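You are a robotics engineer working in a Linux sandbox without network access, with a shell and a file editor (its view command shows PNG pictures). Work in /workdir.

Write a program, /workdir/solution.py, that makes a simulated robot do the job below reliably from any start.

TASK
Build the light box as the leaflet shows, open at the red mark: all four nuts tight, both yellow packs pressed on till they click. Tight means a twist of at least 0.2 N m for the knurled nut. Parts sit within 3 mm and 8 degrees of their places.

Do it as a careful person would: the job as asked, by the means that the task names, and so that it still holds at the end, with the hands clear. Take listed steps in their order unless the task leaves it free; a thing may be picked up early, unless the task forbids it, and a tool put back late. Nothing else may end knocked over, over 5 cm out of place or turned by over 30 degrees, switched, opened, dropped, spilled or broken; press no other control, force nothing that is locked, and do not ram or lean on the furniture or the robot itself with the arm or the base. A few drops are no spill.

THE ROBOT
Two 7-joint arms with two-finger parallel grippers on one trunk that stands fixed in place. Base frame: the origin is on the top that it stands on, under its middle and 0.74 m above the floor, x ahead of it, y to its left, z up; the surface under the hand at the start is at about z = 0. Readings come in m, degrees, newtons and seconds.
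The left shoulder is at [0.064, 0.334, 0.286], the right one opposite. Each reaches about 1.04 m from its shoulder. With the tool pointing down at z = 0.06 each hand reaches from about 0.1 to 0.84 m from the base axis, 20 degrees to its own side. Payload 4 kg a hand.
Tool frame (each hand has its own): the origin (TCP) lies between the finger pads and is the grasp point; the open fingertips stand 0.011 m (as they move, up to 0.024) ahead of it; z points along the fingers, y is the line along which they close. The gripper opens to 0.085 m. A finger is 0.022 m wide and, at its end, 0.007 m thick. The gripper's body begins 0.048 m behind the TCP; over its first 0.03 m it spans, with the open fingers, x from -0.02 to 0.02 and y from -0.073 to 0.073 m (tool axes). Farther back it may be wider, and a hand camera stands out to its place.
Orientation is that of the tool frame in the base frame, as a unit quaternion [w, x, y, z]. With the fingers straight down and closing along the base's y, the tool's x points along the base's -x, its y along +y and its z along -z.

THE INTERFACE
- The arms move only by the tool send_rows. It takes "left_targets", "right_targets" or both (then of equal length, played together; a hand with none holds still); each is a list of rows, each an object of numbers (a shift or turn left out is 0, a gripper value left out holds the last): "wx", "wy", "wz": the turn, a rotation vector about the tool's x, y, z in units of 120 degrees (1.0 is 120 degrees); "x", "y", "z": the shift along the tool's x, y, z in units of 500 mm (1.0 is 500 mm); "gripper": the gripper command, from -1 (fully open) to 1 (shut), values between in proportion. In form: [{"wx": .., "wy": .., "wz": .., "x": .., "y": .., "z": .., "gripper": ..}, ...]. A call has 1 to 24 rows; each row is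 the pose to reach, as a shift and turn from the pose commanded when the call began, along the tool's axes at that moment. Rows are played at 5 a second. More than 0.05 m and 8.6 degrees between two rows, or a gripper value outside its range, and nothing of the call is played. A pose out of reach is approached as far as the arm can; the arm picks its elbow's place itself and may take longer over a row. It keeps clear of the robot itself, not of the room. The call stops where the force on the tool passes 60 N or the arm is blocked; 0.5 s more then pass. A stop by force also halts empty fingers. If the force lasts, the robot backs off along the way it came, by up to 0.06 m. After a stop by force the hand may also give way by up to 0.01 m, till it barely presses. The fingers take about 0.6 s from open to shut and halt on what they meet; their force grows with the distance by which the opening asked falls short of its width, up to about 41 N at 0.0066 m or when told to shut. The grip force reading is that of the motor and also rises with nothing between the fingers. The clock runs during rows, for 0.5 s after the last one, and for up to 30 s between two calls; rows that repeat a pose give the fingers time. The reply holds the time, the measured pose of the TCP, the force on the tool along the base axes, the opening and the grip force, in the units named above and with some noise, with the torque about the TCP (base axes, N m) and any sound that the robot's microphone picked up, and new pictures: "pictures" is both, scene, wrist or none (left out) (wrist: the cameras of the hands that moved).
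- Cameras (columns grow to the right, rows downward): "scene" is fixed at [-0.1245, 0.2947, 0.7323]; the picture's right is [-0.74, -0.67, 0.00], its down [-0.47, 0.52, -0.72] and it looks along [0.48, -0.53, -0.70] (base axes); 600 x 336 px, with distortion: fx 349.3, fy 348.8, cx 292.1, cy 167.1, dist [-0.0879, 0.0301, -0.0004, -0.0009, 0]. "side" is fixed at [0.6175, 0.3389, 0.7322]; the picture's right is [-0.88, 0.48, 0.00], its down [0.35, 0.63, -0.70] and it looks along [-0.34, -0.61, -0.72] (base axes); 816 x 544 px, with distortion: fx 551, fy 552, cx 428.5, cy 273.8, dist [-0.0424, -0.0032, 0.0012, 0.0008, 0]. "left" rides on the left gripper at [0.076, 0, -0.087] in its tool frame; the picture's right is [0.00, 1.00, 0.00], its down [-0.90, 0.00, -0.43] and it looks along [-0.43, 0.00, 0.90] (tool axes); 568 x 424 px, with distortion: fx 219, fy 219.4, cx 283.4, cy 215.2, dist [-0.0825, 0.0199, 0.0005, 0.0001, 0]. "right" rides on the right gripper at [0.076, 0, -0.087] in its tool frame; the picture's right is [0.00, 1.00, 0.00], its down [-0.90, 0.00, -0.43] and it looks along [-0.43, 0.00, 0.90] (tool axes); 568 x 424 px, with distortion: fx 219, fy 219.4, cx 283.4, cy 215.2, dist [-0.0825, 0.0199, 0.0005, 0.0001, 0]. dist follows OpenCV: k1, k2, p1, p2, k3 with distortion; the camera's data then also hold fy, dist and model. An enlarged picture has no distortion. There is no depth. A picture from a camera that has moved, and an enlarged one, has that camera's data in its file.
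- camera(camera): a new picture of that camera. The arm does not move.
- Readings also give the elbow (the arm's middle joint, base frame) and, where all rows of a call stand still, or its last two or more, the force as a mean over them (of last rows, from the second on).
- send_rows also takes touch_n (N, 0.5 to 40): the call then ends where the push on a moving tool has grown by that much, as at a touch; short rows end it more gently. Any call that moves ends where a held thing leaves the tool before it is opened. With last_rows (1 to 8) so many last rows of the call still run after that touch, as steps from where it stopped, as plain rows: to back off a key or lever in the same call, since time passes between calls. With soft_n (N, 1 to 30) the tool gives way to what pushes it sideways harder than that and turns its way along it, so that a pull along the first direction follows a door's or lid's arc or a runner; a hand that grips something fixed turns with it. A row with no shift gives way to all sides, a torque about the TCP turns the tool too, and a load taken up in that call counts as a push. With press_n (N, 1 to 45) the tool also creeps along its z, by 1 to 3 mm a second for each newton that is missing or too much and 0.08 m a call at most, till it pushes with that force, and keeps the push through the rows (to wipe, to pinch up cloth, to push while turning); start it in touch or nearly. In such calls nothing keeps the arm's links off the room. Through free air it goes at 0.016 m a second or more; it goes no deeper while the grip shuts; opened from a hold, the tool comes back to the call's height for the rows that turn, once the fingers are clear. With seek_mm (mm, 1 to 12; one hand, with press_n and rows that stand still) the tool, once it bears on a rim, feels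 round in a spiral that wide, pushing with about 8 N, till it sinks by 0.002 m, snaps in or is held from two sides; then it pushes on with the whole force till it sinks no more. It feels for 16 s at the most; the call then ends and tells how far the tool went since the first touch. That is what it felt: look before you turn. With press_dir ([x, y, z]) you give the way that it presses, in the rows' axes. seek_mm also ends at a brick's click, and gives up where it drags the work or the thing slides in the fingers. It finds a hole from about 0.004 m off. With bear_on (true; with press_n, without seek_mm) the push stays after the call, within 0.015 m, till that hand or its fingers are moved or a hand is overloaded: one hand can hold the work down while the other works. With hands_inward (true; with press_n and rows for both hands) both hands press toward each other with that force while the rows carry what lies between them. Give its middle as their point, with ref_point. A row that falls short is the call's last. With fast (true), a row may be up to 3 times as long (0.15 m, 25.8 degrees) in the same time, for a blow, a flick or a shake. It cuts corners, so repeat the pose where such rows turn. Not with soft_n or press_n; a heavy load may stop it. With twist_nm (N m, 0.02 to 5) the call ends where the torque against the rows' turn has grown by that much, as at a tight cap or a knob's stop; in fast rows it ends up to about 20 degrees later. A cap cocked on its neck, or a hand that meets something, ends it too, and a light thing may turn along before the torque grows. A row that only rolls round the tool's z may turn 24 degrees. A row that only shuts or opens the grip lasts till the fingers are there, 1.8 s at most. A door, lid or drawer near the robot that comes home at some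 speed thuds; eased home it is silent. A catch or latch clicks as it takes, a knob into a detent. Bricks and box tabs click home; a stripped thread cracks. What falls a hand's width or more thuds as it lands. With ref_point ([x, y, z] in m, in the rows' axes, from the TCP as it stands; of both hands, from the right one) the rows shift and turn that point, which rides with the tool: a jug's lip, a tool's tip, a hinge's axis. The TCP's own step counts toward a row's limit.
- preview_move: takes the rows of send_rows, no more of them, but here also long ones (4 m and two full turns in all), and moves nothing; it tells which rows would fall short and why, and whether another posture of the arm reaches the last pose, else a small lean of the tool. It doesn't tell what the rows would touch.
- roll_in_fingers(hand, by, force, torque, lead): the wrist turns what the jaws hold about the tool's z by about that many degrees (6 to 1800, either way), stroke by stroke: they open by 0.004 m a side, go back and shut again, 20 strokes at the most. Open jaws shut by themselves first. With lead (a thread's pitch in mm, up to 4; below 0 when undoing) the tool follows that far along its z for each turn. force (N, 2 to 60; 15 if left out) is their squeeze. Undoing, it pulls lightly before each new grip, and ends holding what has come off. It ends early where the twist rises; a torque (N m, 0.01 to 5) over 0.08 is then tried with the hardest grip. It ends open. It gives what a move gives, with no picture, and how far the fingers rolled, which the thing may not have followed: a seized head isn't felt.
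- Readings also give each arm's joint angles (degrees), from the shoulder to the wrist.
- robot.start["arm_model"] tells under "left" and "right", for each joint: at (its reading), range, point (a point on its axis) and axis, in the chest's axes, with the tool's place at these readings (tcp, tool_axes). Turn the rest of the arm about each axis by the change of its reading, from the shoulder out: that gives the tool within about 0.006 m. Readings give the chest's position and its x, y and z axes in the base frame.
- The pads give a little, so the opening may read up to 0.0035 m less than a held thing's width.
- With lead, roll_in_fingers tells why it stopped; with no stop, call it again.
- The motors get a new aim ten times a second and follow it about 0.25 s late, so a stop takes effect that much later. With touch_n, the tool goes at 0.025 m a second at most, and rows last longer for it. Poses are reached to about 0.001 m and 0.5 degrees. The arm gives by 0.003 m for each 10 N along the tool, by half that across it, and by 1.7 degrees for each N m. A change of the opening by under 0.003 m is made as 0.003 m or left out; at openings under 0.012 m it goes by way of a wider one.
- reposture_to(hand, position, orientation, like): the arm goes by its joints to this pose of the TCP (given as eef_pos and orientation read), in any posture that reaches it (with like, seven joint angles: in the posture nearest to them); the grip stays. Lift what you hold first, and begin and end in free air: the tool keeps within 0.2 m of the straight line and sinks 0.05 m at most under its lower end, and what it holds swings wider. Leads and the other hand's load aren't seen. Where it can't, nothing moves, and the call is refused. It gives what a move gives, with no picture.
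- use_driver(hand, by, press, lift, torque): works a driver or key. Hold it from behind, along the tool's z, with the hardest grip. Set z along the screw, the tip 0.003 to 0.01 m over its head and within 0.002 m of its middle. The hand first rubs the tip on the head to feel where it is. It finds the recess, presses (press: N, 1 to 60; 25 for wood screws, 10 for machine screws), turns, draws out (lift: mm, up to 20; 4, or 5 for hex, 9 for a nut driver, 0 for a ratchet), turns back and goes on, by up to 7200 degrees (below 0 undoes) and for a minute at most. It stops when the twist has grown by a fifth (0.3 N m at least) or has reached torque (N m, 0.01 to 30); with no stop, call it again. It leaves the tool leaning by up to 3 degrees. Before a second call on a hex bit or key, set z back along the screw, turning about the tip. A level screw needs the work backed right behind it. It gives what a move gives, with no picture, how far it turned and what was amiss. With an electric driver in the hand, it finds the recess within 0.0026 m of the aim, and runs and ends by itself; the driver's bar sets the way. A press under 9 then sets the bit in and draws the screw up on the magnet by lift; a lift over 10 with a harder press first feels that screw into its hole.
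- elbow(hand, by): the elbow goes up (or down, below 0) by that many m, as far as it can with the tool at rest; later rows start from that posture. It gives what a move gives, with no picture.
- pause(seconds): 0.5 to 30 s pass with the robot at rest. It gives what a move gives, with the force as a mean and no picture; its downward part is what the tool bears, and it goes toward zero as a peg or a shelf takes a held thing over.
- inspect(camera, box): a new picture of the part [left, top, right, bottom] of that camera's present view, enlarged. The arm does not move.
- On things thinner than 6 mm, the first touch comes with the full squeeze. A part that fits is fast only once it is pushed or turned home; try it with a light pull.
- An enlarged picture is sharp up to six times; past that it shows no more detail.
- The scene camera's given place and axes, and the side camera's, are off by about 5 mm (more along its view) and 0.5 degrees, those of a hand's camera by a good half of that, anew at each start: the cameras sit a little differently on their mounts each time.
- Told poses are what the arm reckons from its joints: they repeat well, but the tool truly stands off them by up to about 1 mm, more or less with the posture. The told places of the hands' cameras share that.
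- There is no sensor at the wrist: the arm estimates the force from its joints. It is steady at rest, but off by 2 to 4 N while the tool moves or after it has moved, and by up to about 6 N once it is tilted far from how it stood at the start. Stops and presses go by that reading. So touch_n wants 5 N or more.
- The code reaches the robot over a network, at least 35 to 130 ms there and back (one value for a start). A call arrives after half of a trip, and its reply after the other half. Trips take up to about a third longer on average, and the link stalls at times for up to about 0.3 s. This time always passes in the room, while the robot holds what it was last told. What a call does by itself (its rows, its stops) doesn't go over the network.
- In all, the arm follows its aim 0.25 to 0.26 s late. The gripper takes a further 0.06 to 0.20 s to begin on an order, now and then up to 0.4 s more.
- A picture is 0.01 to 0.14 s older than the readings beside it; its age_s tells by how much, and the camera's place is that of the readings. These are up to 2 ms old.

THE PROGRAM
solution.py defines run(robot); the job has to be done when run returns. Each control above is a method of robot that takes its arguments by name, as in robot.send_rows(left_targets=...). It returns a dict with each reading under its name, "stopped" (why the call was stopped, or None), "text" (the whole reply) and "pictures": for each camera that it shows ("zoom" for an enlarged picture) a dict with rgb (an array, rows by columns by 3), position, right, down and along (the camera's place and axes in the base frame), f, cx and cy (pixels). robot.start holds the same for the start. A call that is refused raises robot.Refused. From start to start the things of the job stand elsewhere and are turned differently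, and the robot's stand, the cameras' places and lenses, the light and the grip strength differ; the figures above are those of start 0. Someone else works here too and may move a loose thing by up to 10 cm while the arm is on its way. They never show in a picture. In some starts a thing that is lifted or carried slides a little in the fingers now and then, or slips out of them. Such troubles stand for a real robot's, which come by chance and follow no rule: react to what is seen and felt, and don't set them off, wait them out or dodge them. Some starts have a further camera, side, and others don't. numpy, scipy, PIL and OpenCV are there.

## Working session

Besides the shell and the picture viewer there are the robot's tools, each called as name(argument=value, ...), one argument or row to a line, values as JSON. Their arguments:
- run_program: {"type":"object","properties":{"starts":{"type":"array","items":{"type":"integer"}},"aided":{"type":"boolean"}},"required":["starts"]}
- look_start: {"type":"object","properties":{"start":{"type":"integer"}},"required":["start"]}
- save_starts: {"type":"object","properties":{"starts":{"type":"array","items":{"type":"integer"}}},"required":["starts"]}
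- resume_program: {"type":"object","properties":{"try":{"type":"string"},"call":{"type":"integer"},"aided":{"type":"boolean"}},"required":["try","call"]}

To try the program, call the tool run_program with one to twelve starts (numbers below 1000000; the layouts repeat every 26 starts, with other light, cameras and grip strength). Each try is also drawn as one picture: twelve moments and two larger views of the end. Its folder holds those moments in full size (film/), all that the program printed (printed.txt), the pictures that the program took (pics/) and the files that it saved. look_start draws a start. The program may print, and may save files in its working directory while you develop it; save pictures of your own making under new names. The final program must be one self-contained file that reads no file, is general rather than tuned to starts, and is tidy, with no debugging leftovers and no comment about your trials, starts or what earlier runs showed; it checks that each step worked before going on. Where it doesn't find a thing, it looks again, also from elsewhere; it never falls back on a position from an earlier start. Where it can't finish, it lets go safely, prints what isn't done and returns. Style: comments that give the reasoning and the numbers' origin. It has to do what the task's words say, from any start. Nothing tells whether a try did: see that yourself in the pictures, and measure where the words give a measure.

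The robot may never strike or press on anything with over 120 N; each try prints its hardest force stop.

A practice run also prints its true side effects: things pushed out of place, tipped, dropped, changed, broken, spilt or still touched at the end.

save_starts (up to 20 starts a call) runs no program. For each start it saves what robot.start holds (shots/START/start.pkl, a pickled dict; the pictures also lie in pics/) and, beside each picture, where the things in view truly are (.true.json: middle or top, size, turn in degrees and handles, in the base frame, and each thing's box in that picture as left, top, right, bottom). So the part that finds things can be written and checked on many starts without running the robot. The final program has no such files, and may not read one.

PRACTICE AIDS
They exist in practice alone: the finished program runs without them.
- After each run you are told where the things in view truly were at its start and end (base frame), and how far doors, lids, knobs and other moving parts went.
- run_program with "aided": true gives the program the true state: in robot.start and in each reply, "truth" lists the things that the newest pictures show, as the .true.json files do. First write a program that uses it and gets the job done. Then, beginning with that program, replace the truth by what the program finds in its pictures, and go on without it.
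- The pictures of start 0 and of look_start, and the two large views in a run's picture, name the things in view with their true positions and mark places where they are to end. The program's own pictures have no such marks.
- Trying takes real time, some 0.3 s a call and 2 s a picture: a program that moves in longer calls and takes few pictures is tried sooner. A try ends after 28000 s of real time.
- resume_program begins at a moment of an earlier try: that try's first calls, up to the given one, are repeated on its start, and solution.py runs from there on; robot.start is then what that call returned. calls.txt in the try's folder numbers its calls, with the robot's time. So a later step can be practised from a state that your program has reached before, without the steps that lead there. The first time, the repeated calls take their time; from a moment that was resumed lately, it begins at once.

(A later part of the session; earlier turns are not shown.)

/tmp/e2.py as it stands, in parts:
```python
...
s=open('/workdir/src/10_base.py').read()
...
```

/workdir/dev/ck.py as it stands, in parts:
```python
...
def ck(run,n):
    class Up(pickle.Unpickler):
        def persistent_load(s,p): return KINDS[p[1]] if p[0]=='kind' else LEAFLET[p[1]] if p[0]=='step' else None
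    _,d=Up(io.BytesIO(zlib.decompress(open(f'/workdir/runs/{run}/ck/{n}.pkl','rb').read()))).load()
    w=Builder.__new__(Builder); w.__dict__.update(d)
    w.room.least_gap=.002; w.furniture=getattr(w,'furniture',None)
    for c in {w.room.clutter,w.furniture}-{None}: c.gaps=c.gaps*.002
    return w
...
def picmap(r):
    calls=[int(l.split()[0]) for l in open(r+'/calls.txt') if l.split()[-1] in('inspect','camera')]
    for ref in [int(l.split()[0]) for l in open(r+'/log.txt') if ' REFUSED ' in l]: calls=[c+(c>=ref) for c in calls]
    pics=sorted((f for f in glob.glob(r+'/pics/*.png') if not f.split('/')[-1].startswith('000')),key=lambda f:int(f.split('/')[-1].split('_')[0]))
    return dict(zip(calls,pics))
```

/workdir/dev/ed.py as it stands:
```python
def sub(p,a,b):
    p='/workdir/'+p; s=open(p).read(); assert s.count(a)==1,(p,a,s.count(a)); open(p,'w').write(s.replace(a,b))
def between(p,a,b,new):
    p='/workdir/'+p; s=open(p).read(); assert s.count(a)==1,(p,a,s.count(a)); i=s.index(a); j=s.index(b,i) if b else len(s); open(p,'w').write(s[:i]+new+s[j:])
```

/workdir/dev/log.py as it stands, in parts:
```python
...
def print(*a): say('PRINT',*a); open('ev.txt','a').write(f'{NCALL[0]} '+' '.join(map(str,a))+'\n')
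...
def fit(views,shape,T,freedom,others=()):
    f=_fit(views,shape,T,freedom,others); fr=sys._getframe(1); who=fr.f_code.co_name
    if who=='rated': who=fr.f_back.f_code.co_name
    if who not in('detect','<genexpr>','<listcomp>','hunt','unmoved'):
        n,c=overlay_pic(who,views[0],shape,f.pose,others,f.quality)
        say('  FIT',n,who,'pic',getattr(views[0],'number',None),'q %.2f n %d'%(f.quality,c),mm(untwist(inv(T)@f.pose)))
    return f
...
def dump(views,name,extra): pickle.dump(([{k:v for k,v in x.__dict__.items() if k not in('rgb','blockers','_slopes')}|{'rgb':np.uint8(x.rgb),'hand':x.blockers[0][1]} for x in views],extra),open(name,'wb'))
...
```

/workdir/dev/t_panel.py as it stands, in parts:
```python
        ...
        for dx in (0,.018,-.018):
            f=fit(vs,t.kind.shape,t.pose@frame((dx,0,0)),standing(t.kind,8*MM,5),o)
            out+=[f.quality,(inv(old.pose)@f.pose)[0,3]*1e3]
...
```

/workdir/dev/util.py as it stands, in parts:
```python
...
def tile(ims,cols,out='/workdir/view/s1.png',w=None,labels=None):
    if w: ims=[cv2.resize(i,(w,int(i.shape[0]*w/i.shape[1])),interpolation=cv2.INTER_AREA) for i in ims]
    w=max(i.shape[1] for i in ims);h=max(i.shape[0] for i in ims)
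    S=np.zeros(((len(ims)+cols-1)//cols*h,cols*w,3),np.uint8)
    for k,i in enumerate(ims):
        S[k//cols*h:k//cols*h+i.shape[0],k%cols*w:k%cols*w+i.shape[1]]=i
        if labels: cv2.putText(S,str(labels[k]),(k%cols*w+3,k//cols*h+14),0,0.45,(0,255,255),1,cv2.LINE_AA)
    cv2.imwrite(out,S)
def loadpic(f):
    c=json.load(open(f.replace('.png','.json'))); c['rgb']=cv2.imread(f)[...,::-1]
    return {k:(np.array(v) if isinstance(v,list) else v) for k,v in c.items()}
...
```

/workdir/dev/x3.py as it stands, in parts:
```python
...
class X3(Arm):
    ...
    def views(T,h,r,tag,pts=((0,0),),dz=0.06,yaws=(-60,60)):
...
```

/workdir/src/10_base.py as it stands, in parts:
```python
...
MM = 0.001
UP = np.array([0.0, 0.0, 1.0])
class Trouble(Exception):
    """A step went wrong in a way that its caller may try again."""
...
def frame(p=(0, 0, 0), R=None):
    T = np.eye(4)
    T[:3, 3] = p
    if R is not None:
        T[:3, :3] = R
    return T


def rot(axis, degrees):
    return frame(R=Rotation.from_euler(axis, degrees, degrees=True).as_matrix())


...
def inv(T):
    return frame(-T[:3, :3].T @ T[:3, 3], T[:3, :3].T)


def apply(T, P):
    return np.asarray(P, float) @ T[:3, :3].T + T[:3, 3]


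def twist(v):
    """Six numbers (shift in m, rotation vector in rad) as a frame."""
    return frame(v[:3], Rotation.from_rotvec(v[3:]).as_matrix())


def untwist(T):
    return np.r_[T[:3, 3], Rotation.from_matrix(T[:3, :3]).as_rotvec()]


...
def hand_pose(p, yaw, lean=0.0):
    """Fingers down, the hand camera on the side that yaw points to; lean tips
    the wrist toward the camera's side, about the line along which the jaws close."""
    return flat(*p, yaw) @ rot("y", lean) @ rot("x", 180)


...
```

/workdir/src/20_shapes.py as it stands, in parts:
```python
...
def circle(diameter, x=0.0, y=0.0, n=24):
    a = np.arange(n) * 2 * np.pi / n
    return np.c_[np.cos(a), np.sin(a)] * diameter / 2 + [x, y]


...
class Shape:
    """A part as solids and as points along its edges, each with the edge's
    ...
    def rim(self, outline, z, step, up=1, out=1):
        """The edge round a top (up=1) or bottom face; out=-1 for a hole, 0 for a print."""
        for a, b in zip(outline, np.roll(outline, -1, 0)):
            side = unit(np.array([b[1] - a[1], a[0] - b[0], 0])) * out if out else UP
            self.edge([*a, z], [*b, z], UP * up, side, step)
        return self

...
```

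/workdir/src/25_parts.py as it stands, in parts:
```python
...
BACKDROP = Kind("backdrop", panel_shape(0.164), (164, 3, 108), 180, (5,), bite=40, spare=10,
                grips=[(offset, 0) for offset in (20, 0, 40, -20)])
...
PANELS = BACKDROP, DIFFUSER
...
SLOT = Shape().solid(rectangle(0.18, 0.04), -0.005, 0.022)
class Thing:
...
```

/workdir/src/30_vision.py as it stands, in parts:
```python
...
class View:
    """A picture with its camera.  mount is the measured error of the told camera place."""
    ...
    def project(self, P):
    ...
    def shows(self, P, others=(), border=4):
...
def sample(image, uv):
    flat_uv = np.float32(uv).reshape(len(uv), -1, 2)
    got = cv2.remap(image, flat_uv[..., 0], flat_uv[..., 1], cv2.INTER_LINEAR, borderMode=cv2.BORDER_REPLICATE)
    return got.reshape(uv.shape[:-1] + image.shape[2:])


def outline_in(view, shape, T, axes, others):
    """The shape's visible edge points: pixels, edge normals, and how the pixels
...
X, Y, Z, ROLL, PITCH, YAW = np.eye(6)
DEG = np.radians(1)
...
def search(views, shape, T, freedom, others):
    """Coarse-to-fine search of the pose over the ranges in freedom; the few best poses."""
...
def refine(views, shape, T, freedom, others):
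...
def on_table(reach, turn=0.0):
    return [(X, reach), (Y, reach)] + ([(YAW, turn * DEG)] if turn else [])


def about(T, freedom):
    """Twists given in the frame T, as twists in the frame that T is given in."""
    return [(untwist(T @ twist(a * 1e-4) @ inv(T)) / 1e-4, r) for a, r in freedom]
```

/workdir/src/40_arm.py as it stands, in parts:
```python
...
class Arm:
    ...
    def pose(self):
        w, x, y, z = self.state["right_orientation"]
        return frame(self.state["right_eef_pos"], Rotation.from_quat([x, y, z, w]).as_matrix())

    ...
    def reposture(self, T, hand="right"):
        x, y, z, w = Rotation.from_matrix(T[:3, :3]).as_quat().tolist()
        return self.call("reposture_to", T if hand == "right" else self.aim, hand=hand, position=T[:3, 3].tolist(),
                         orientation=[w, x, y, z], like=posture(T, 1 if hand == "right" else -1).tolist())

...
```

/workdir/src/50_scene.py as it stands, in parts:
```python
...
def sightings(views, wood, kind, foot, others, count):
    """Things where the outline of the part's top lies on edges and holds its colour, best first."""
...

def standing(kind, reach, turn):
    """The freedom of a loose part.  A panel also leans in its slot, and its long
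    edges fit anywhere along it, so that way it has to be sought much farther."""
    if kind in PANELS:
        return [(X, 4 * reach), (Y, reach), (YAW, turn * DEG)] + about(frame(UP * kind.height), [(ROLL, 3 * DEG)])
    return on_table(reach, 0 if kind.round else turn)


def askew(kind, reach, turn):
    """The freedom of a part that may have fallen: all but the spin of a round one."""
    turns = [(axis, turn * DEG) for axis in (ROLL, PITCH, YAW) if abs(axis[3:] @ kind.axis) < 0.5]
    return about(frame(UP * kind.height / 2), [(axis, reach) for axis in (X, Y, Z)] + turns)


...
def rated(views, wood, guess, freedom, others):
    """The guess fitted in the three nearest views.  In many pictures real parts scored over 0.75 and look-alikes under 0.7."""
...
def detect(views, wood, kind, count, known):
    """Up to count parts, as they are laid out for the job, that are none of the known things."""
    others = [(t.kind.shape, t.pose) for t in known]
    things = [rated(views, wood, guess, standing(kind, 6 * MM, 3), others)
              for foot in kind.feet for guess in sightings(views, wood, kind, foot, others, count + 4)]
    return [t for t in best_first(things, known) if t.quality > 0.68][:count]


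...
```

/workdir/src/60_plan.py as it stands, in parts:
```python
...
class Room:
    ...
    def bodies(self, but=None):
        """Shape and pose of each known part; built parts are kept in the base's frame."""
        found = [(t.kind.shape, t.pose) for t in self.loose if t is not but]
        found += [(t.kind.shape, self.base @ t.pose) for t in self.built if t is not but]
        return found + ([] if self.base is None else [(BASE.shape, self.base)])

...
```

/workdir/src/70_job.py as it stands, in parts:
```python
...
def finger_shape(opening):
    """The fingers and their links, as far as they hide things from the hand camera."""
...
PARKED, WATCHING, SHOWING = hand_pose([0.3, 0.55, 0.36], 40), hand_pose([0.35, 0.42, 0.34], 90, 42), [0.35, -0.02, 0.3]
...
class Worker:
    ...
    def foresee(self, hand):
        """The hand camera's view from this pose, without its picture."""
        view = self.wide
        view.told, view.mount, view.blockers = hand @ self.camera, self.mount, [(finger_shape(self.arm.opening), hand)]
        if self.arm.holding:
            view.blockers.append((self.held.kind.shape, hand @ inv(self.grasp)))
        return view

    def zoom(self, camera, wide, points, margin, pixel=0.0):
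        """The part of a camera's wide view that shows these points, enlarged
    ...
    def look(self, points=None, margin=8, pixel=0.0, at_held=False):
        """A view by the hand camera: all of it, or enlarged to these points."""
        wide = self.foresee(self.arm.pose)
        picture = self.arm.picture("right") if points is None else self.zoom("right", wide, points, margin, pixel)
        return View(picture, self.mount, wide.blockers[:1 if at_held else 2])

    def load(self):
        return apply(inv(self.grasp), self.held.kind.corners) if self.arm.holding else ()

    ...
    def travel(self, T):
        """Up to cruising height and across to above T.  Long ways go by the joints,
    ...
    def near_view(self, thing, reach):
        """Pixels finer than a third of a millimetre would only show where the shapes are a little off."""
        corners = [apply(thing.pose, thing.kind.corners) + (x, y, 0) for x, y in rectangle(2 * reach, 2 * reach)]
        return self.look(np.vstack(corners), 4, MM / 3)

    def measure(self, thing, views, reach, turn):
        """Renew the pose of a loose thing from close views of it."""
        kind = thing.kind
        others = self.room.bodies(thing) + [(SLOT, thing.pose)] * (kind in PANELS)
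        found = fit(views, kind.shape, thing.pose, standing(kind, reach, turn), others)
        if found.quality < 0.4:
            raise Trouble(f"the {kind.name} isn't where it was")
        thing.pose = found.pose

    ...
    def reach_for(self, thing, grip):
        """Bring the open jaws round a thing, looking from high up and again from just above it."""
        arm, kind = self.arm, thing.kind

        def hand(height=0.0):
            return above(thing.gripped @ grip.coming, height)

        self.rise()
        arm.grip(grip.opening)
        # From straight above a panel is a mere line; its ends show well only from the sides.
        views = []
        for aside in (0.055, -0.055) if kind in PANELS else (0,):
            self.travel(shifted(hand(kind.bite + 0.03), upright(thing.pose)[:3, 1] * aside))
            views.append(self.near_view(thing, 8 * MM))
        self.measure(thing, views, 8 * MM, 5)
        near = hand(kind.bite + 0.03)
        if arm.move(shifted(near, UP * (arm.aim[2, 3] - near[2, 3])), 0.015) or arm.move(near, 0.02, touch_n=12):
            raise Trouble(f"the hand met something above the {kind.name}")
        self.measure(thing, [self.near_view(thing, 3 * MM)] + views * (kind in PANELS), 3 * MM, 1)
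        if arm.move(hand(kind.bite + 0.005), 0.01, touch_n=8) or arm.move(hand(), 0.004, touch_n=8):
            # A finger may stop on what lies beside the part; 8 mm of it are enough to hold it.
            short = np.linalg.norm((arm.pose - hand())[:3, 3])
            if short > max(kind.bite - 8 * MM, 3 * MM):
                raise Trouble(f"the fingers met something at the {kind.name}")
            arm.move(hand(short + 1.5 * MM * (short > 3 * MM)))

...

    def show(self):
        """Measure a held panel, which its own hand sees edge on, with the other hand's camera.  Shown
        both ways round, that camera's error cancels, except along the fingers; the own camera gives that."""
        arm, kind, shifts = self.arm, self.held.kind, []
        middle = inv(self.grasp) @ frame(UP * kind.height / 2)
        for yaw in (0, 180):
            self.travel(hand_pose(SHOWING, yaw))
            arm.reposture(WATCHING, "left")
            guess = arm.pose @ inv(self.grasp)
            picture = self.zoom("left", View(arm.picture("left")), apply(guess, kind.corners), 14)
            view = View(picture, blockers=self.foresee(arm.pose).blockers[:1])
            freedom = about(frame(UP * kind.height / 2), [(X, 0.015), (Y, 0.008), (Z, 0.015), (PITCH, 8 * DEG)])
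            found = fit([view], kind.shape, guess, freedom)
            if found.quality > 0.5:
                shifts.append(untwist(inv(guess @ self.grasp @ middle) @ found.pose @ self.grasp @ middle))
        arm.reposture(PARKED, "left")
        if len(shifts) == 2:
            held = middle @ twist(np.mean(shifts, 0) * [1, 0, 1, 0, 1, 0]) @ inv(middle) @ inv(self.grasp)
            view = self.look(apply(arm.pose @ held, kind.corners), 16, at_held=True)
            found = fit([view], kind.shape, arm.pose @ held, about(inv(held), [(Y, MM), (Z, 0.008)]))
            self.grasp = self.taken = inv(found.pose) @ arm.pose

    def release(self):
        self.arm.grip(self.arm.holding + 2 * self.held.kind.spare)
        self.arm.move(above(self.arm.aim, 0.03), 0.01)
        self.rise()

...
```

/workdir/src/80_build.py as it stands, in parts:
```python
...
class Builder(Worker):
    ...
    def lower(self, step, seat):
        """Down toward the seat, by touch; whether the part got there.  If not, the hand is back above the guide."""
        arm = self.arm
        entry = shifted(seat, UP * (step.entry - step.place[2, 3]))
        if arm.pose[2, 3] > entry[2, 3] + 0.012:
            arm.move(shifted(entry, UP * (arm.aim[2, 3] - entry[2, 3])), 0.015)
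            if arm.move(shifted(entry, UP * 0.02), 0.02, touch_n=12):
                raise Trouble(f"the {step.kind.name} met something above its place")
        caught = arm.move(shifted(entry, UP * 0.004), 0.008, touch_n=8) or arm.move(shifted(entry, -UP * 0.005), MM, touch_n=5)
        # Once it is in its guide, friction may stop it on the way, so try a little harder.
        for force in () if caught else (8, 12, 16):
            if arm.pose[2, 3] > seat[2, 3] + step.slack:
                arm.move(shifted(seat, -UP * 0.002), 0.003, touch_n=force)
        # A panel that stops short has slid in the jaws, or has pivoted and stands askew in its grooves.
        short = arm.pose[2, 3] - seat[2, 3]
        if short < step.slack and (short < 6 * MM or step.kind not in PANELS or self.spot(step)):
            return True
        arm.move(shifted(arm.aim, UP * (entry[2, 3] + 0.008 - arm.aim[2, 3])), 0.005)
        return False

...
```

```bash
cd /workdir && export OMP_NUM_THREADS=1 && python - <<'E'
exec(open('/workdir/dev/ed.py').read())
between('src/50_scene.py','def standing(','def askew','''def standing(kind, reach, turn):
    """The freedom of a loose part; a panel also leans in its slot."""
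    lean = about(frame(UP * kind.height), [(ROLL, 3 * DEG)]) if kind in PANELS else []
    return on_table(reach, 0 if kind.round else turn) + lean


def lengthwise(thing, reach):
    """Where to start fits of this reach.  A panel's long edges fit anywhere along it, so it gets a row of places."""
    shifts = np.arange(-2, 3) * 1.3 * reach if thing.kind in PANELS else [0]
    return [Thing(thing.kind, thing.pose @ frame((x, 0, 0))) for x in shifts]


''')
sub('src/50_scene.py','''    things = [rated(views, wood, guess, standing(kind, 6 * MM, 3), others)
              for foot in kind.feet for guess in sightings(views, wood, kind, foot, others, count + 4)]
''','''    guesses = [t for foot in kind.feet for t in sightings(views, wood, kind, foot, others, count + 4)]
    things = [rated(views, wood, t, standing(kind, 6 * MM, 3), others) for guess in guesses for t in lengthwise(guess, 6 * MM)]
''')
sub('src/70_job.py','''        found = fit(views, kind.shape, thing.pose, standing(kind, reach, turn), others)
        if found.quality < 0.4:
            raise Trouble(f"the {kind.name} isn't where it was")''','''        fits = [fit(views, kind.shape, t.pose, standing(kind, reach, turn), others) for t in lengthwise(thing, reach)]
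        found = max(fits, key=lambda f: f.quality)
        if found.quality < 0.4:
            raise Trouble(f"the {kind.name} isn't where it was")''')
sub('dev/t_panel.py','''f=fit(vs,t.kind.shape,t.pose@frame((dx,0,0)),standing(t.kind,8*MM,5),o)''','''f=max((fit(vs,t.kind.shape,u.pose,standing(t.kind,8*MM,5),o) for u in lengthwise(Thing(t.kind,t.pose@frame((dx,0,0))),8*MM)),key=lambda f:f.quality)''')
E
(python dev/t_panel.py 045 040 > /tmp/a.txt 2>&1 &  python dev/t_panel.py 041 037 > /tmp/b.txt 2>&1; wait); cat /tmp/a.txt /tmp/b.txt | tail -50
```

```text
040_start12 backdrop [ 0.92  0.95 -8.11  0.93 -8.12  0.92 -8.65]
040_start21 backdrop [ 0.91  0.91  0.    0.9  11.34  0.89 -0.34]
040_start23 diffuser [  0.27   0.35  14.57   0.41  30.91   0.31 -36.69]
040_start4 backdrop [ 0.83  0.91  0.03  0.85 10.69  0.92  0.02]
045_start43 backdrop [ 0.67  0.92 15.15  0.92 15.15  0.66  0.01]
045_start49 backdrop [0.88 0.88 0.   0.89 0.13 0.89 0.85]
71 [0.87 0.88 0.88 0.87]
037_start13 backdrop [0.75 0.95 4.63 0.96 4.65 0.95 4.63]
037_start20 backdrop [ 0.82  0.83 11.47  0.84 -0.02  0.82 -0.  ]
037_start21 backdrop [ 0.87  0.92  0.51  0.88  0.34  0.89 11.59]
037_start23 diffuser [  0.26   0.34  13.52   0.39  38.4    0.3  -47.2 ]
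037_start23 diffuser [  0.27   0.33 -13.62   0.35  27.29   0.33 -13.74]
041_start17 backdrop [0.79 0.97 1.78 0.97 1.78 0.88 0.91]
041_start24 backdrop [ 0.89  0.89 -0.    0.89  0.8   0.92  0.67]
71 [0.87 0.89 0.89 0.88]
```

```bash
cd /workdir && export OMP_NUM_THREADS=1 && cat > dev/panels.py <<'E'
exec(open('/workdir/dev/ck.py').read()); say=lambda *a:None
import re
def cases(*pats):
  for r in sorted(sum((glob.glob(f'runs/{n}') for n in pats),[])):
    L=open(r+'/log.txt').read().split('\n'); pm=picmap(r)
    for i,l in enumerate(L):
        if not l.startswith(('TAKE backdrop ','TAKE diffuser ')): continue
        c=int([x for x in L[:i] if x.startswith('CHECKPOINT')][-1].split()[1]); w=ck(r[5:],c)
        p=np.array([float(v) for v in re.search(r'\[(.*?)°',l)[1].split()])
        t=min((t for t in w.room.loose if t.kind in PANELS),key=lambda t:np.linalg.norm(t.pose[:3,3]-p[:3]/1e3))
        ms=[x for x in L[i:i+25] if ' measure ' in x][:1]
        if not ms: continue
        n=int(re.search(r'pic (\d+)',ms[0])[1]); ns=sorted(k for k in pm if k>=n)[:3]
        vs=[View(loadpic(pm[k]),w.mount) for k in ns]
        for v in vs: v.blockers=[(finger_shape(.023),v.told@inv(w.camera))]
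        yield r[5:],w,t,vs,w.room.bodies(t)+[(SLOT,t.pose)]
E
cat > /tmp/v.py <<'E'
exec(open('/workdir/dev/panels.py').read())
ims=[]
for (r,w,t,vs,o),dx in zip((c for c in cases('037_start20','040_start12','040_start21') if c[2].kind is BACKDROP),(.0115,-.0081,.0113)):
    f=fit(vs[:2],t.kind.shape,t.pose,standing(t.kind,.008,5),o)
    for v in vs[:2]:
        im=np.ascontiguousarray(np.uint8(v.rgb[...,::-1]))
        for T,col in ((f.pose,(0,255,0)),(f.pose@frame((dx,0,0)),(255,0,255))):
            for u,vv in outline_in(v,t.kind.shape,T,np.eye(6)[:1],o)[0]: cv2.circle(im,(int(u*8),int(vv*8)),6,col,-1,cv2.LINE_AA,3)
        ims.append(im[:,100:470])
tile(ims,3)
E
python /tmp/v.py
```

```text
(no output)
```

View /workdir/view/s1.png

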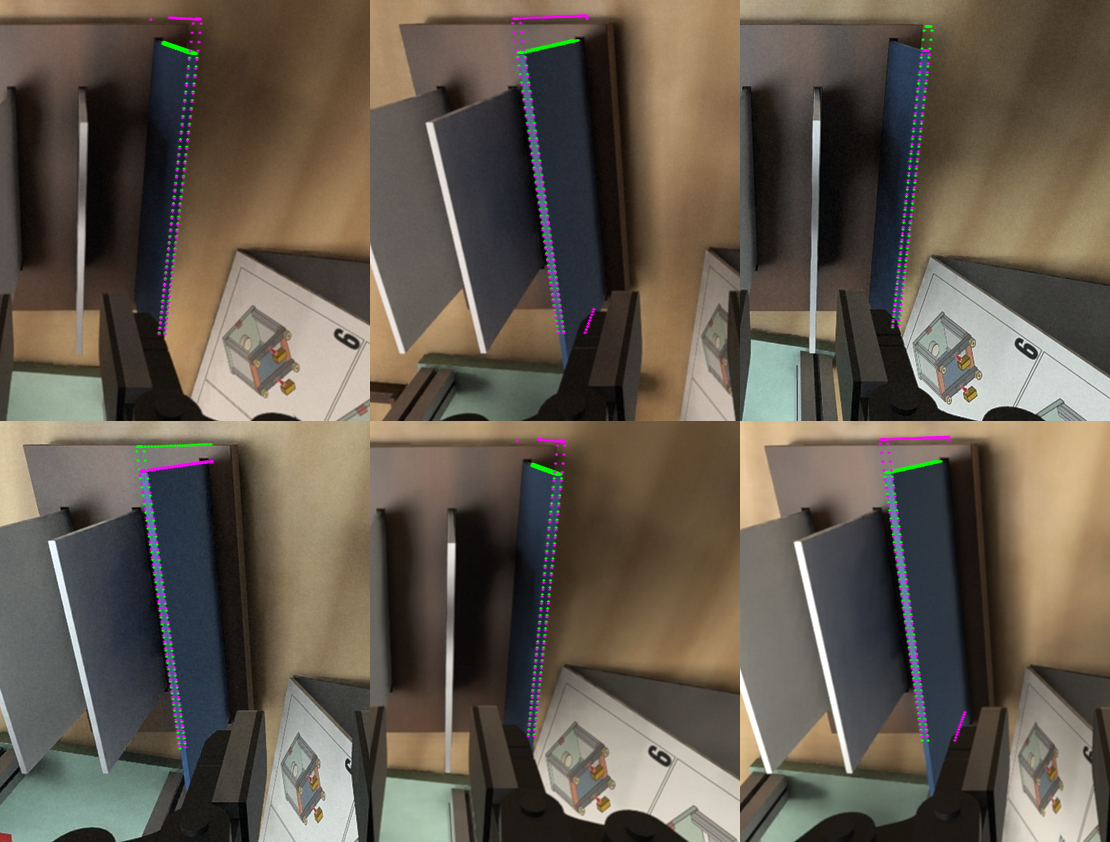

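```bash
cd /workdir && export OMP_NUM_THREADS=1 && sed -n 1,85p src/20_shapes.py | grep -n "def edge" -A12; sed -n 52,62p src/25_parts.py; cat > /tmp/t.py <<'E'
exec(open('/workdir/dev/panels.py').read())
out=[]
for r,w,t,vs,o in cases(*sys.argv[2:]):
    k=t.kind; vs=vs[:2]; P=k.shape.points
    E=Shape(k.shape.solids); E.points=P[(np.abs(P[:,0,0])>k.length/2-.012)&(P[:,0,2]>k.height-.002)&(np.abs(P[:,1,0])>.9)]
    fs=[]
    for dx in np.arange(-3,4)*.008:
        f=fit(vs,k.shape,t.pose@frame((dx,0,0)),standing(k,.008,5),o)
        C=np.array([(x*(k.length/2-.004),0,k.height-z) for x in(-1,1) for z in (.003,.012,.025,.04)])
        fs.append(((inv(t.pose)@f.pose)[0,3]*1e3,f.quality,refine(vs,E,f.pose,[(Y,.1*MM)],o).quality,_colour_at(vs,w.wood,k.colour,apply(f.pose,C),o),_colour_at(vs,w.wood,k.colour,apply(f.pose,k.skin),o)))
    out.append((r,k.name,np.array(fs)))
pickle.dump(out,open(sys.argv[1],'wb'))
E
(python /tmp/t.py /tmp/a.pkl '045*' '040*' & python /tmp/t.py /tmp/b.pkl '041*' '037*'; wait); cat > /tmp/u.py <<'E'
import pickle,numpy as np
np.set_printoptions(precision=2,suppress=True)
D=pickle.load(open('/tmp/a.pkl','rb'))+pickle.load(open('/tmp/b.pkl','rb'))
for name,score in (('q',lambda F:F[:,1]),('edge',lambda F:F[:,1]+.5*F[:,2]),('col',lambda F:F[:,1]+.3*np.minimum(F[:,3]/.2,1))):
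    M=[]
    for r,k,F in D:
        if F[:,1].max()<.5: continue
        b=F[np.argmax(F[:,1]+.5*F[:,2]+.3*np.minimum(F[:,3]/.2,1))]; s=score(F); far=np.abs(F[:,0]-b[0])>2
        if far.any(): M.append((round(s[~far].max()-s[far].max(),2),r,k[0],round(F[far][s[far].argmax(),0]-b[0])))
    print(name,[(float(a),b,c,d) for a,b,c,d in sorted(M)[:6]])
E
python /tmp/u.py
```

```text
59:    def edge(self, a, b, face1, face2, step):
60-        a, b = np.array(a, float), np.array(b, float)
61-        n = max(1, round(np.linalg.norm(b - a) / step))
62-        new = [(a + (b - a) * (i + 0.5) / n, unit(b - a), face1, face2) for i in range(n)]
63-        self.points = np.concatenate([self.points, np.array(new, float)])
64-        return self
65-
66-    def rim(self, outline, z, step, up=1, out=1):
67-        """The edge round a top (up=1) or bottom face; out=-1 for a hole, 0 for a print."""
68-        for a, b in zip(outline, np.roll(outline, -1, 0)):
69-            side = unit(np.array([b[1] - a[1], a[0] - b[0], 0])) * out if out else UP
70-            self.edge([*a, z], [*b, z], UP * up, side, step)
71-        return self
    side = np.array([(-half, -half), (-groove, -half), (-groove, -core), (groove, -core), (groove, -half)])
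    section = np.vstack([side @ rot("z", -a)[:2, :2] for a in (0, 90, 180, 270)])
    shape = Shape().solid(rectangle(2 * half, 2 * half), 0, height)
    shape.rim(section, height, 1.5 * MM).rim(rectangle(8.7 * MM, 8.7 * MM), height, 1.5 * MM, out=-1)
    shape.rim(section, 0, 1.5 * MM, up=-1)
    faces = shape.solids[0].normals[:4]
    for i in range(4):
        for k, other in ((0, faces[i - 1]), (1, faces[i]), (4, faces[i])):
            shape.edge([*section[5 * i + k], 0], [*section[5 * i + k], height], faces[i], other, 6 * MM)
    return shape

q [(-0.03, '041_start3', 'b', 9), (-0.0, '040_start12', 'b', 8), (-0.0, '045_start46', 'b', 12), (0.01, '040_start21', 'b', 11), (0.01, '041_start13', 'b', -8), (0.02, '037_start20', 'b', 11)]
edge [(0.0, '041_start3', 'b', 9), (0.08, '037_start13', 'b', 7), (0.11, '041_start1', 'b', 6), (0.12, '040_start12', 'b', -12), (0.15, '037_start23', 'b', 7), (0.15, '045_start49', 'b', -7)]
col [(0.03, '037_start13', 'b', 7), (0.07, '045_start40', 'b', 20), (0.08, '040_start12', 'b', 20), (0.08, '045_start39', 'b', 6), (0.11, '041_start24', 'b', 17), (0.11, '041_start5', 'd', 6)]
```

```bash
cd /workdir && export OMP_NUM_THREADS=1 && cat > /tmp/t.py <<'E'
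exec(open('/workdir/dev/panels.py').read())
out=[]
for r,w,t,vs,o in cases(*sys.argv[2:]):
    k=t.kind; vs=vs[:2]; P=k.shape.points
    E=Shape(k.shape.solids); E.points=P[(np.abs(P[:,0,0])>k.length/2-.012)&(P[:,0,2]>k.height-.002)&(np.abs(P[:,1,0])>.9)]
    fs=[]
    for dx in np.arange(-3,4)*.008:
        f=fit(vs,k.shape,t.pose@frame((dx,0,0)),standing(k,.008,5),o)
        C=np.array([(x*(k.length/2-.004),0,k.height-z) for x in(-1,1) for z in (.003,.012,.025,.04)])
        prof=[]
        for v in vs:
            for x in(-1,1):
                L=apply(f.pose,np.array([(x*(k.length/2+s*MM),0,k.height) for s in np.arange(-40,11)]))
                if v.shows(L[:45]).all(): prof.append(sample(cv2.GaussianBlur(v.rgb,(0,0),1),v.project(L)))
        fs.append((((inv(t.pose)@f.pose)[0,3]*1e3,f.quality,refine(vs,E,f.pose,[(Y,.1*MM)],o).quality,_colour_at(vs,w.wood,k.colour,apply(f.pose,C),o)),prof))
    out.append((r,k.name,np.array([a for a,_ in fs]),[p for _,p in fs]))
pickle.dump(out,open(sys.argv[1],'wb'))
E
(python /tmp/t.py /tmp/a.pkl '045*' '040*' '034*' & python /tmp/t.py /tmp/b.pkl '041*' '037*' '036*'; wait) 2>&1 | tail -3; cat > /tmp/u.py <<'E'
import pickle,numpy as np
np.set_printoptions(precision=2,suppress=True)
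D=pickle.load(open('/tmp/a.pkl','rb'))+pickle.load(open('/tmp/b.pkl','rb'))
def tints(rgb):
    r, g, b = np.moveaxis(np.log(rgb + 6), -1, 0); return np.stack([r - g, g - b, g], -1)
def step(prof,wb=.3):
    if not prof: return 0
    s=[]
    for p in prof:
        t=tints(p)*[2.5,2,wb]; ref=np.median(t[10:36],0); a=np.linalg.norm(t[36:40]-ref,axis=1).mean(); b=np.linalg.norm(t[41:45]-ref,axis=1).mean()
        s.append((b-a)/(b+a+.2))
    return np.mean(s)
for name,score in (('q',lambda F,P:F[:,1]),('both',lambda F,P:F[:,1]+.5*F[:,2]+.3*np.minimum(F[:,3]/.2,1)),('step',lambda F,P:F[:,1]+.5*np.array([step(p) for p in P])),('step1',lambda F,P:F[:,1]+.5*np.array([step(p,1) for p in P]))):
    M=[]
    for r,k,F,P in D:
        if F[:,1].max()<.5: continue
        b=F[np.argmax(F[:,1]+.5*F[:,2]+.3*np.minimum(F[:,3]/.2,1))]; s=score(F,P); far=np.abs(F[:,0]-b[0])>2
        if far.any(): M.append((round(s[~far].max()-s[far].max(),2),r,k[0],round(F[far][s[far].argmax(),0]-b[0])))
    print(name,len(M),[(float(a),b,c,d) for a,b,c,d in sorted(M)[:5]])
E
python /tmp/u.py
```

```text
q 139 [(-0.03, '041_start3', 'b', 9), (-0.0, '040_start12', 'b', 8), (-0.0, '045_start46', 'b', 12), (0.01, '040_start21', 'b', 11), (0.01, '041_start13', 'b', -8)]
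both 139 [(0.08, '037_start13', 'b', 7), (0.12, '040_start12', 'b', -12), (0.12, '041_start3', 'b', -30), (0.15, '045_start49', 'b', -7), (0.16, '040_start23', 'd', -23)]
step 139 [(0.03, '037_start13', 'b', 7), (0.3, '041_start3', 'b', 9), (0.34, '045_start40', 'b', 9), (0.36, '041_start13', 'b', -8), (0.37, '040_start12', 'b', 8)]
step1 139 [(0.03, '037_start13', 'b', 7), (0.29, '041_start3', 'b', 9), (0.31, '045_start40', 'b', 9), (0.34, '045_start46', 'b', 12), (0.35, '040_start12', 'b', 8)]
```

```bash
cd /workdir && export OMP_NUM_THREADS=1 && cat >> /tmp/u.py <<'E'
for r,k,F,P in D:
    if r=='037_start13' and k[0]=='b': print(np.c_[F,[step(p) for p in P],[len(p) for p in P]])
print(np.bincount([len(P[np.argmax(F[:,1])]) for r,k,F,P in D]))
E
python /tmp/u.py | tail -8; cat > /tmp/v.py <<'E'
exec(open('/workdir/dev/panels.py').read())
ims=[]
for (r,w,t,vs,o),dx in zip((c for c in cases('037_start13') if c[2].kind is BACKDROP),(.007,)):
    f=max((fit(vs[:2],t.kind.shape,u.pose,standing(t.kind,.008,5),o) for u in lengthwise(t,.008)),key=lambda f:f.quality)
    for v in vs[:3]:
        im=np.ascontiguousarray(np.uint8(v.rgb[...,::-1]))
        for T,col in ((f.pose@frame((dx,0,0)),(255,0,255)),(f.pose,(0,255,0))):
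            for u,vv in outline_in(v,t.kind.shape,T,np.eye(6)[:1],o)[0]: cv2.circle(im,(int(u*8),int(vv*8)),6,col,-1,cv2.LINE_AA,3)
        ims.append(im[:,100:470])
tile(ims,3)
E
python /tmp/v.py
```

```text
[[-27.71   0.72   0.83   0.36   0.04   2.  ]
 [-25.01   0.76   0.89   0.43   0.06   2.  ]
 [ -0.81   0.72   0.89   0.56   0.02   2.  ]
 [  8.57   0.75   0.89   0.54   0.17   2.  ]
 [ 13.18   0.94   0.89   0.4    0.     0.  ]
 [ 13.25   0.96   0.89   0.38   0.     0.  ]
 [ 20.47   0.93   0.8    0.37   0.     0.  ]]
[72  3 97  5 34]
```

View /workdir/view/s1.png

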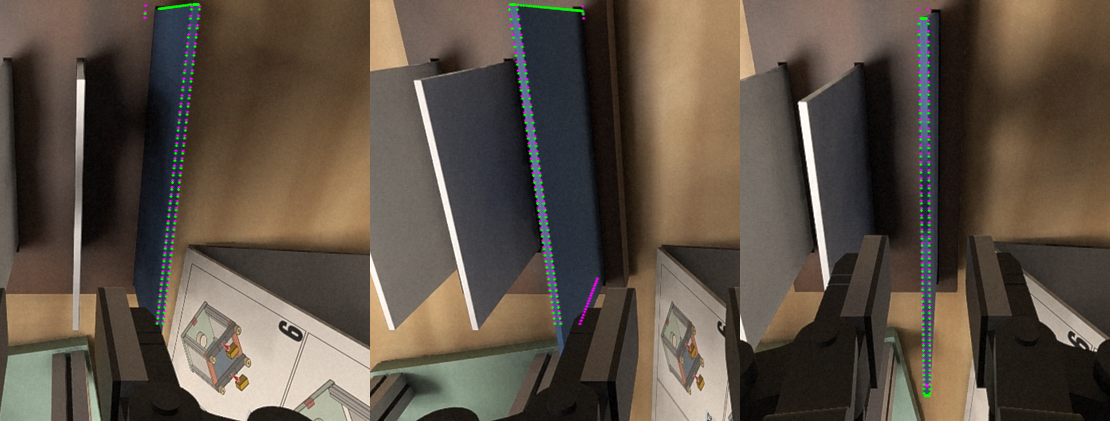

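```bash
cd /workdir && export OMP_NUM_THREADS=1 && sed -n 1,22p src/10_base.py && python - <<'E'
exec(open('/workdir/dev/ed.py').read())
sub('src/50_scene.py','''def askew(''','''def ends_there(views, kind, T):
    """-1 to 1: whether the colour of a part's top runs on to its ends and stops
    there.  By its edges alone a panel fits as well with an end on its holder's rim."""
    steps = []
    for view, side in product(views, (-1, 1)):
        P = apply(T, np.outer(kind.length / 2 + np.arange(-30, 5) * MM, [side, 0, 0]) + UP * kind.height)
        if view.shows(P).all():
            tint = tints(sample(cv2.GaussianBlur(view.rgb, (0, 0), 1), view.project(P))) * [2.5, 2, 0.3]
            change = np.linalg.norm(tint - np.median(tint[:26], 0), axis=1)
            inside, outside = change[26:30].mean(), change[31:].mean()
            steps.append((outside - inside) / (outside + inside + 0.2))
    return np.mean(steps or 0)


def askew(''')
sub('src/70_job.py','''        found = max(fits, key=lambda f: f.quality)
        if found.quality < 0.4:''','''        found = max(fits, key=lambda f: f.quality + 0.5 * ends_there(views, kind, f.pose))
        if found.quality < 0.4:''')
sub('src/70_job.py','''            views.append(self.near_view(thing, 8 * MM))''','''            views.append(self.near_view(thing, 25 * MM if kind in PANELS else 8 * MM))''')
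between('src/70_job.py','    def show(self):','    def release','''    def watch(self):
        """The held panel as the left hand's camera sees it; first roughly, since it may have pivoted far about the pads."""
        arm, kind = self.arm, self.held.kind
        freedom = about(frame(UP * kind.height / 2), [(X, 0.015), (Y, 0.008), (Z, 0.015), (PITCH, 8 * DEG)])
        wide = View(arm.picture("left"), blockers=self.foresee(arm.pose).blockers[:1])
        guesses = [arm.pose @ rot("y", pivot) @ inv(self.grasp) for pivot in range(-42, 43, 14)]
        rough = max((fit([wide], kind.shape, T, freedom) for T in guesses), key=lambda f: f.quality)
        picture = self.zoom("left", wide, apply(rough.pose, kind.corners), 14)
        return fit([View(picture, blockers=wide.blockers)], kind.shape, rough.pose, freedom)

    def show(self):
        """Measure a held panel, which its own hand sees edge on, with the other hand's camera.  Shown
        both ways round, that camera's error cancels, except along the fingers; the own camera gives that."""
        arm, kind, shifts = self.arm, self.held.kind, []
        middle = inv(self.grasp) @ frame(UP * kind.height / 2)
        for yaw in (0, 180):
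            self.travel(hand_pose(SHOWING, yaw))
            arm.reposture(WATCHING, "left")
            found = self.watch()
            if found.quality > 0.5:
                shifts.append(untwist(inv(arm.pose @ middle) @ found.pose @ self.grasp @ middle))
        arm.reposture(PARKED, "left")
        if len(shifts) == 2:
            held = middle @ twist(np.mean(shifts, 0) * [1, 0, 1, 0, 1, 0]) @ inv(middle) @ inv(self.grasp)
            view = self.look(apply(arm.pose @ held, kind.corners), 16, at_held=True)
            found = fit([view], kind.shape, arm.pose @ held, about(inv(held), [(Y, MM), (Z, 0.008)]))
            self.grasp = inv(found.pose) @ arm.pose
            # Leaning by more to make up for it, the hand would bring its camera down on a rod.
            if abs(untwist(inv(self.taken) @ self.grasp)[4]) > 20 * DEG:
                raise Trouble(f"the {kind.name} has pivoted in the jaws")
            self.taken = self.grasp

''')
sub('src/80_build.py','''        # Once it is in its guide, friction may stop it on the way, so try a little harder.
        for force in () if caught else (8, 12, 16):
            if arm.pose[2, 3] > seat[2, 3] + step.slack:''','''        # Once it is in its guide, friction may stop it on the way, so try a little harder.  A panel would only pivot.
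        for force in (8,) if step.kind in PANELS else (8, 12, 16):
            if not caught and arm.pose[2, 3] > seat[2, 3] + step.slack:''')
E
grep -n "^from itertools" src/10_base.py
for s in 38 39 40 41 42 44 45 46 47 48 49; do echo -n "$s: "; tail -n 32 runs/045_start$s/log.txt | grep -v END | tail -n 3 | cut -c1-100 | tr '\n' '|'; echo; done
```

```text
"""Builds the light box in the leaflet's order: puck, four posts, backdrop opposite
the red mark, two diffusers, two rails, two light bars, four nuts, two packs.

The right arm does the work and its camera finds everything, by fitting models of the
parts' edges to its pictures; the left arm keeps away and only lends its camera.  Each part
is measured before it is taken, in the jaws and in its place.  It goes in by touch; nuts
are turned till the torque stops them, and packs pushed till they click.  When a step fails,
the table is surveyed anew, and a part that fell or was moved is found, stood up and used.

Lengths are in metres and angles in degrees unless told otherwise; poses are 4 x 4 matrices.
"""
from contextlib import suppress
from copy import copy
from itertools import islice

import cv2
import numpy as np
from scipy import fft
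from scipy.ndimage import distance_transform_edt
from scipy.optimize import least_squares
from scipy.spatial.transform import Rotation

14:from itertools import islice
38:   FIT 168 review pic 598 q 0.92 n 96 (0.5 1.2 0.0 0.0 0.0 0.0)|599 repo 0  t 1808.2 p 349.6 -169.4 350.4 F [-1.7, 0.1, 0.5] w 33.5 0.0  |PRINT the light box is built|
39:   FIT 149 review pic 555 q 0.84 n 96 (-0.3 1.2 0.0 0.0 0.0 0.0)|556 repo 0  t 1720.6 p 350.0 -170.0 349.9 F [0.8, 3.1, -1.5] w 62.9 0.0  |PRINT the light box is built|
40:   FIT 153 review pic 560 q 0.87 n 88 (-0.1 0.1 0.0 0.0 0.0 0.0)|561 repo 0  t 1703.2 p 350.5 -169.8 350.6 F [2.0, -0.2, 0.4] w 33.6 0.1  |PRINT not done: nut|
41:   FIT 167 review pic 590 q 0.82 n 96 (0.1 0.0 0.0 0.0 0.0 0.0)|591 repo 0  t 1720.1 p 349.9 -170.6 350.7 F [0.3, 0.9, 0.1] w 61.6 0.1  |PRINT the light box is built|
42:   FIT 220 review pic 674 q 0.96 n 89 (0.3 0.4 0.0 0.0 0.0 0.0)|675 repo 0  t 2003.4 p 349.8 -170.1 350.1 F [-0.8, 1.2, -0.9] w 33.6 0.1  |PRINT the light box is built|
44:   FIT 152 review pic 610 q 0.95 n 83 (-0.2 0.5 0.0 0.0 0.0 0.0)|611 repo 0  t 1820.6 p 349.9 -170.5 350.3 F [1.3, 4.0, 1.3] w 33.5 0.0  |PRINT the light box is built|
45:   FIT 170 review pic 582 q 0.93 n 87 (-0.0 0.7 0.0 0.0 0.0 0.0)|583 repo 0  t 1787.7 p 349.8 -170.5 350.5 F [-0.5, 1.2, 0.2] w 34.1 0.0  |PRINT the light box is built|
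46:   FIT 337 review pic 996 q 0.95 n 81 (-0.3 0.4 0.0 0.0 0.0 0.0)|997 repo 0  t 2889.4 p 349.9 -169.6 350.2 F [1.7, -0.4, -1.1] w 33.7 0.1  |PRINT not done: nut|
47:   FIT 188 review pic 591 q 0.86 n 81 (-0.1 -0.3 0.0 0.0 0.0 0.0)|592 repo 0  t 1817.5 p 349.8 -169.6 350.2 F [1.6, -0.5, -0.3] w 33.5 0.0  |PRINT the light box is built|
48:   FIT 168 review pic 571 q 0.82 n 96 (-0.1 0.8 0.0 0.0 0.0 0.0)|572 repo 0  t 1721.0 p 349.6 -170.0 350.1 F [0.6, -0.5, 1.3] w 61.4 0.1  |PRINT the light box is built|
49:   FIT 171 review pic 577 q 0.81 n 88 (1.3 0.3 0.0 0.0 0.0 0.0)|578 repo 0  t 1786.6 p 349.8 -170.6 350.2 F [-0.7, 1.1, 1.9] w 33.7 0.1  |PRINT the light box is built|
```

```bash
cd /workdir && sed -i 's/^from itertools import islice/from itertools import islice, product/' src/10_base.py; for s in 38 39 40 41 42 44 45 46 47 48 49; do echo -n "$s: "; grep review runs/045_start$s/log.txt | awk '{printf "%s(%s) ",$7,$9; if($7<.4) printf "<%s> ",$2}'; echo; done; python - <<'E'
exec(open('/workdir/dev/util.py').read())
import re
ims=[]
for s in (40,46):
    for l in open(f'runs/045_start{s}/log.txt'):
        if ' review ' in l and float(l.split()[6])<.4: ims.append(cv2.imread(f'runs/045_start{s}/fits/{int(l.split()[1]):03d}.jpg'))
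tile(ims,2)
E
```

```text
38: 0.96(101) 0.89(101) 0.88(93) 0.97(149) 0.97(114) 0.92(115) 0.89(114) 0.96(112) 0.97(64) 0.92(96) 
39: 0.97(101) 0.91(101) 0.81(94) 0.97(164) 0.97(105) 0.92(46) 0.76(113) 0.95(113) 0.97(64) 0.84(96) 
40: 0.98(93) 0.70(110) 0.97(94) 0.84(144) 0.78(114) 0.00(0) <149> 0.82(114) 0.72(112) 0.97(64) 0.87(88) 
41: 0.98(105) 0.98(104) 0.97(96) 0.95(157) 0.97(114) 0.89(115) 0.90(113) 0.89(97) 0.80(64) 0.82(96) 
42: 0.98(93) 0.98(104) 0.96(94) 0.92(159) 0.97(114) 0.90(115) 0.92(114) 0.87(96) 0.86(64) 0.96(89) 
44: 0.98(101) 0.98(105) 0.96(95) 0.94(158) 0.96(114) 0.91(114) 0.86(114) 0.96(94) 0.95(96) 0.95(83) 
45: 0.98(83) 0.89(105) 0.97(93) 0.90(159) 0.96(113) 0.89(115) 0.87(114) 0.87(97) 0.73(80) 0.93(87) 
46: 0.98(100) 0.74(103) 0.92(93) 0.93(149) 0.97(114) 0.00(0) <333> 0.77(114) 0.95(111) 0.97(64) 0.95(81) 
47: 0.94(99) 0.73(102) 0.97(92) 0.81(136) 0.96(115) 0.85(25) 0.77(113) 0.92(112) 0.97(64) 0.86(81) 
48: 0.98(104) 0.96(105) 0.98(93) 0.90(163) 0.97(114) 0.93(115) 0.87(114) 0.89(97) 0.76(64) 0.82(96) 
49: 0.98(93) 0.87(104) 0.98(92) 0.95(151) 0.97(113) 0.88(86) 0.85(114) 0.93(110) 0.82(64) 0.81(88) 
```

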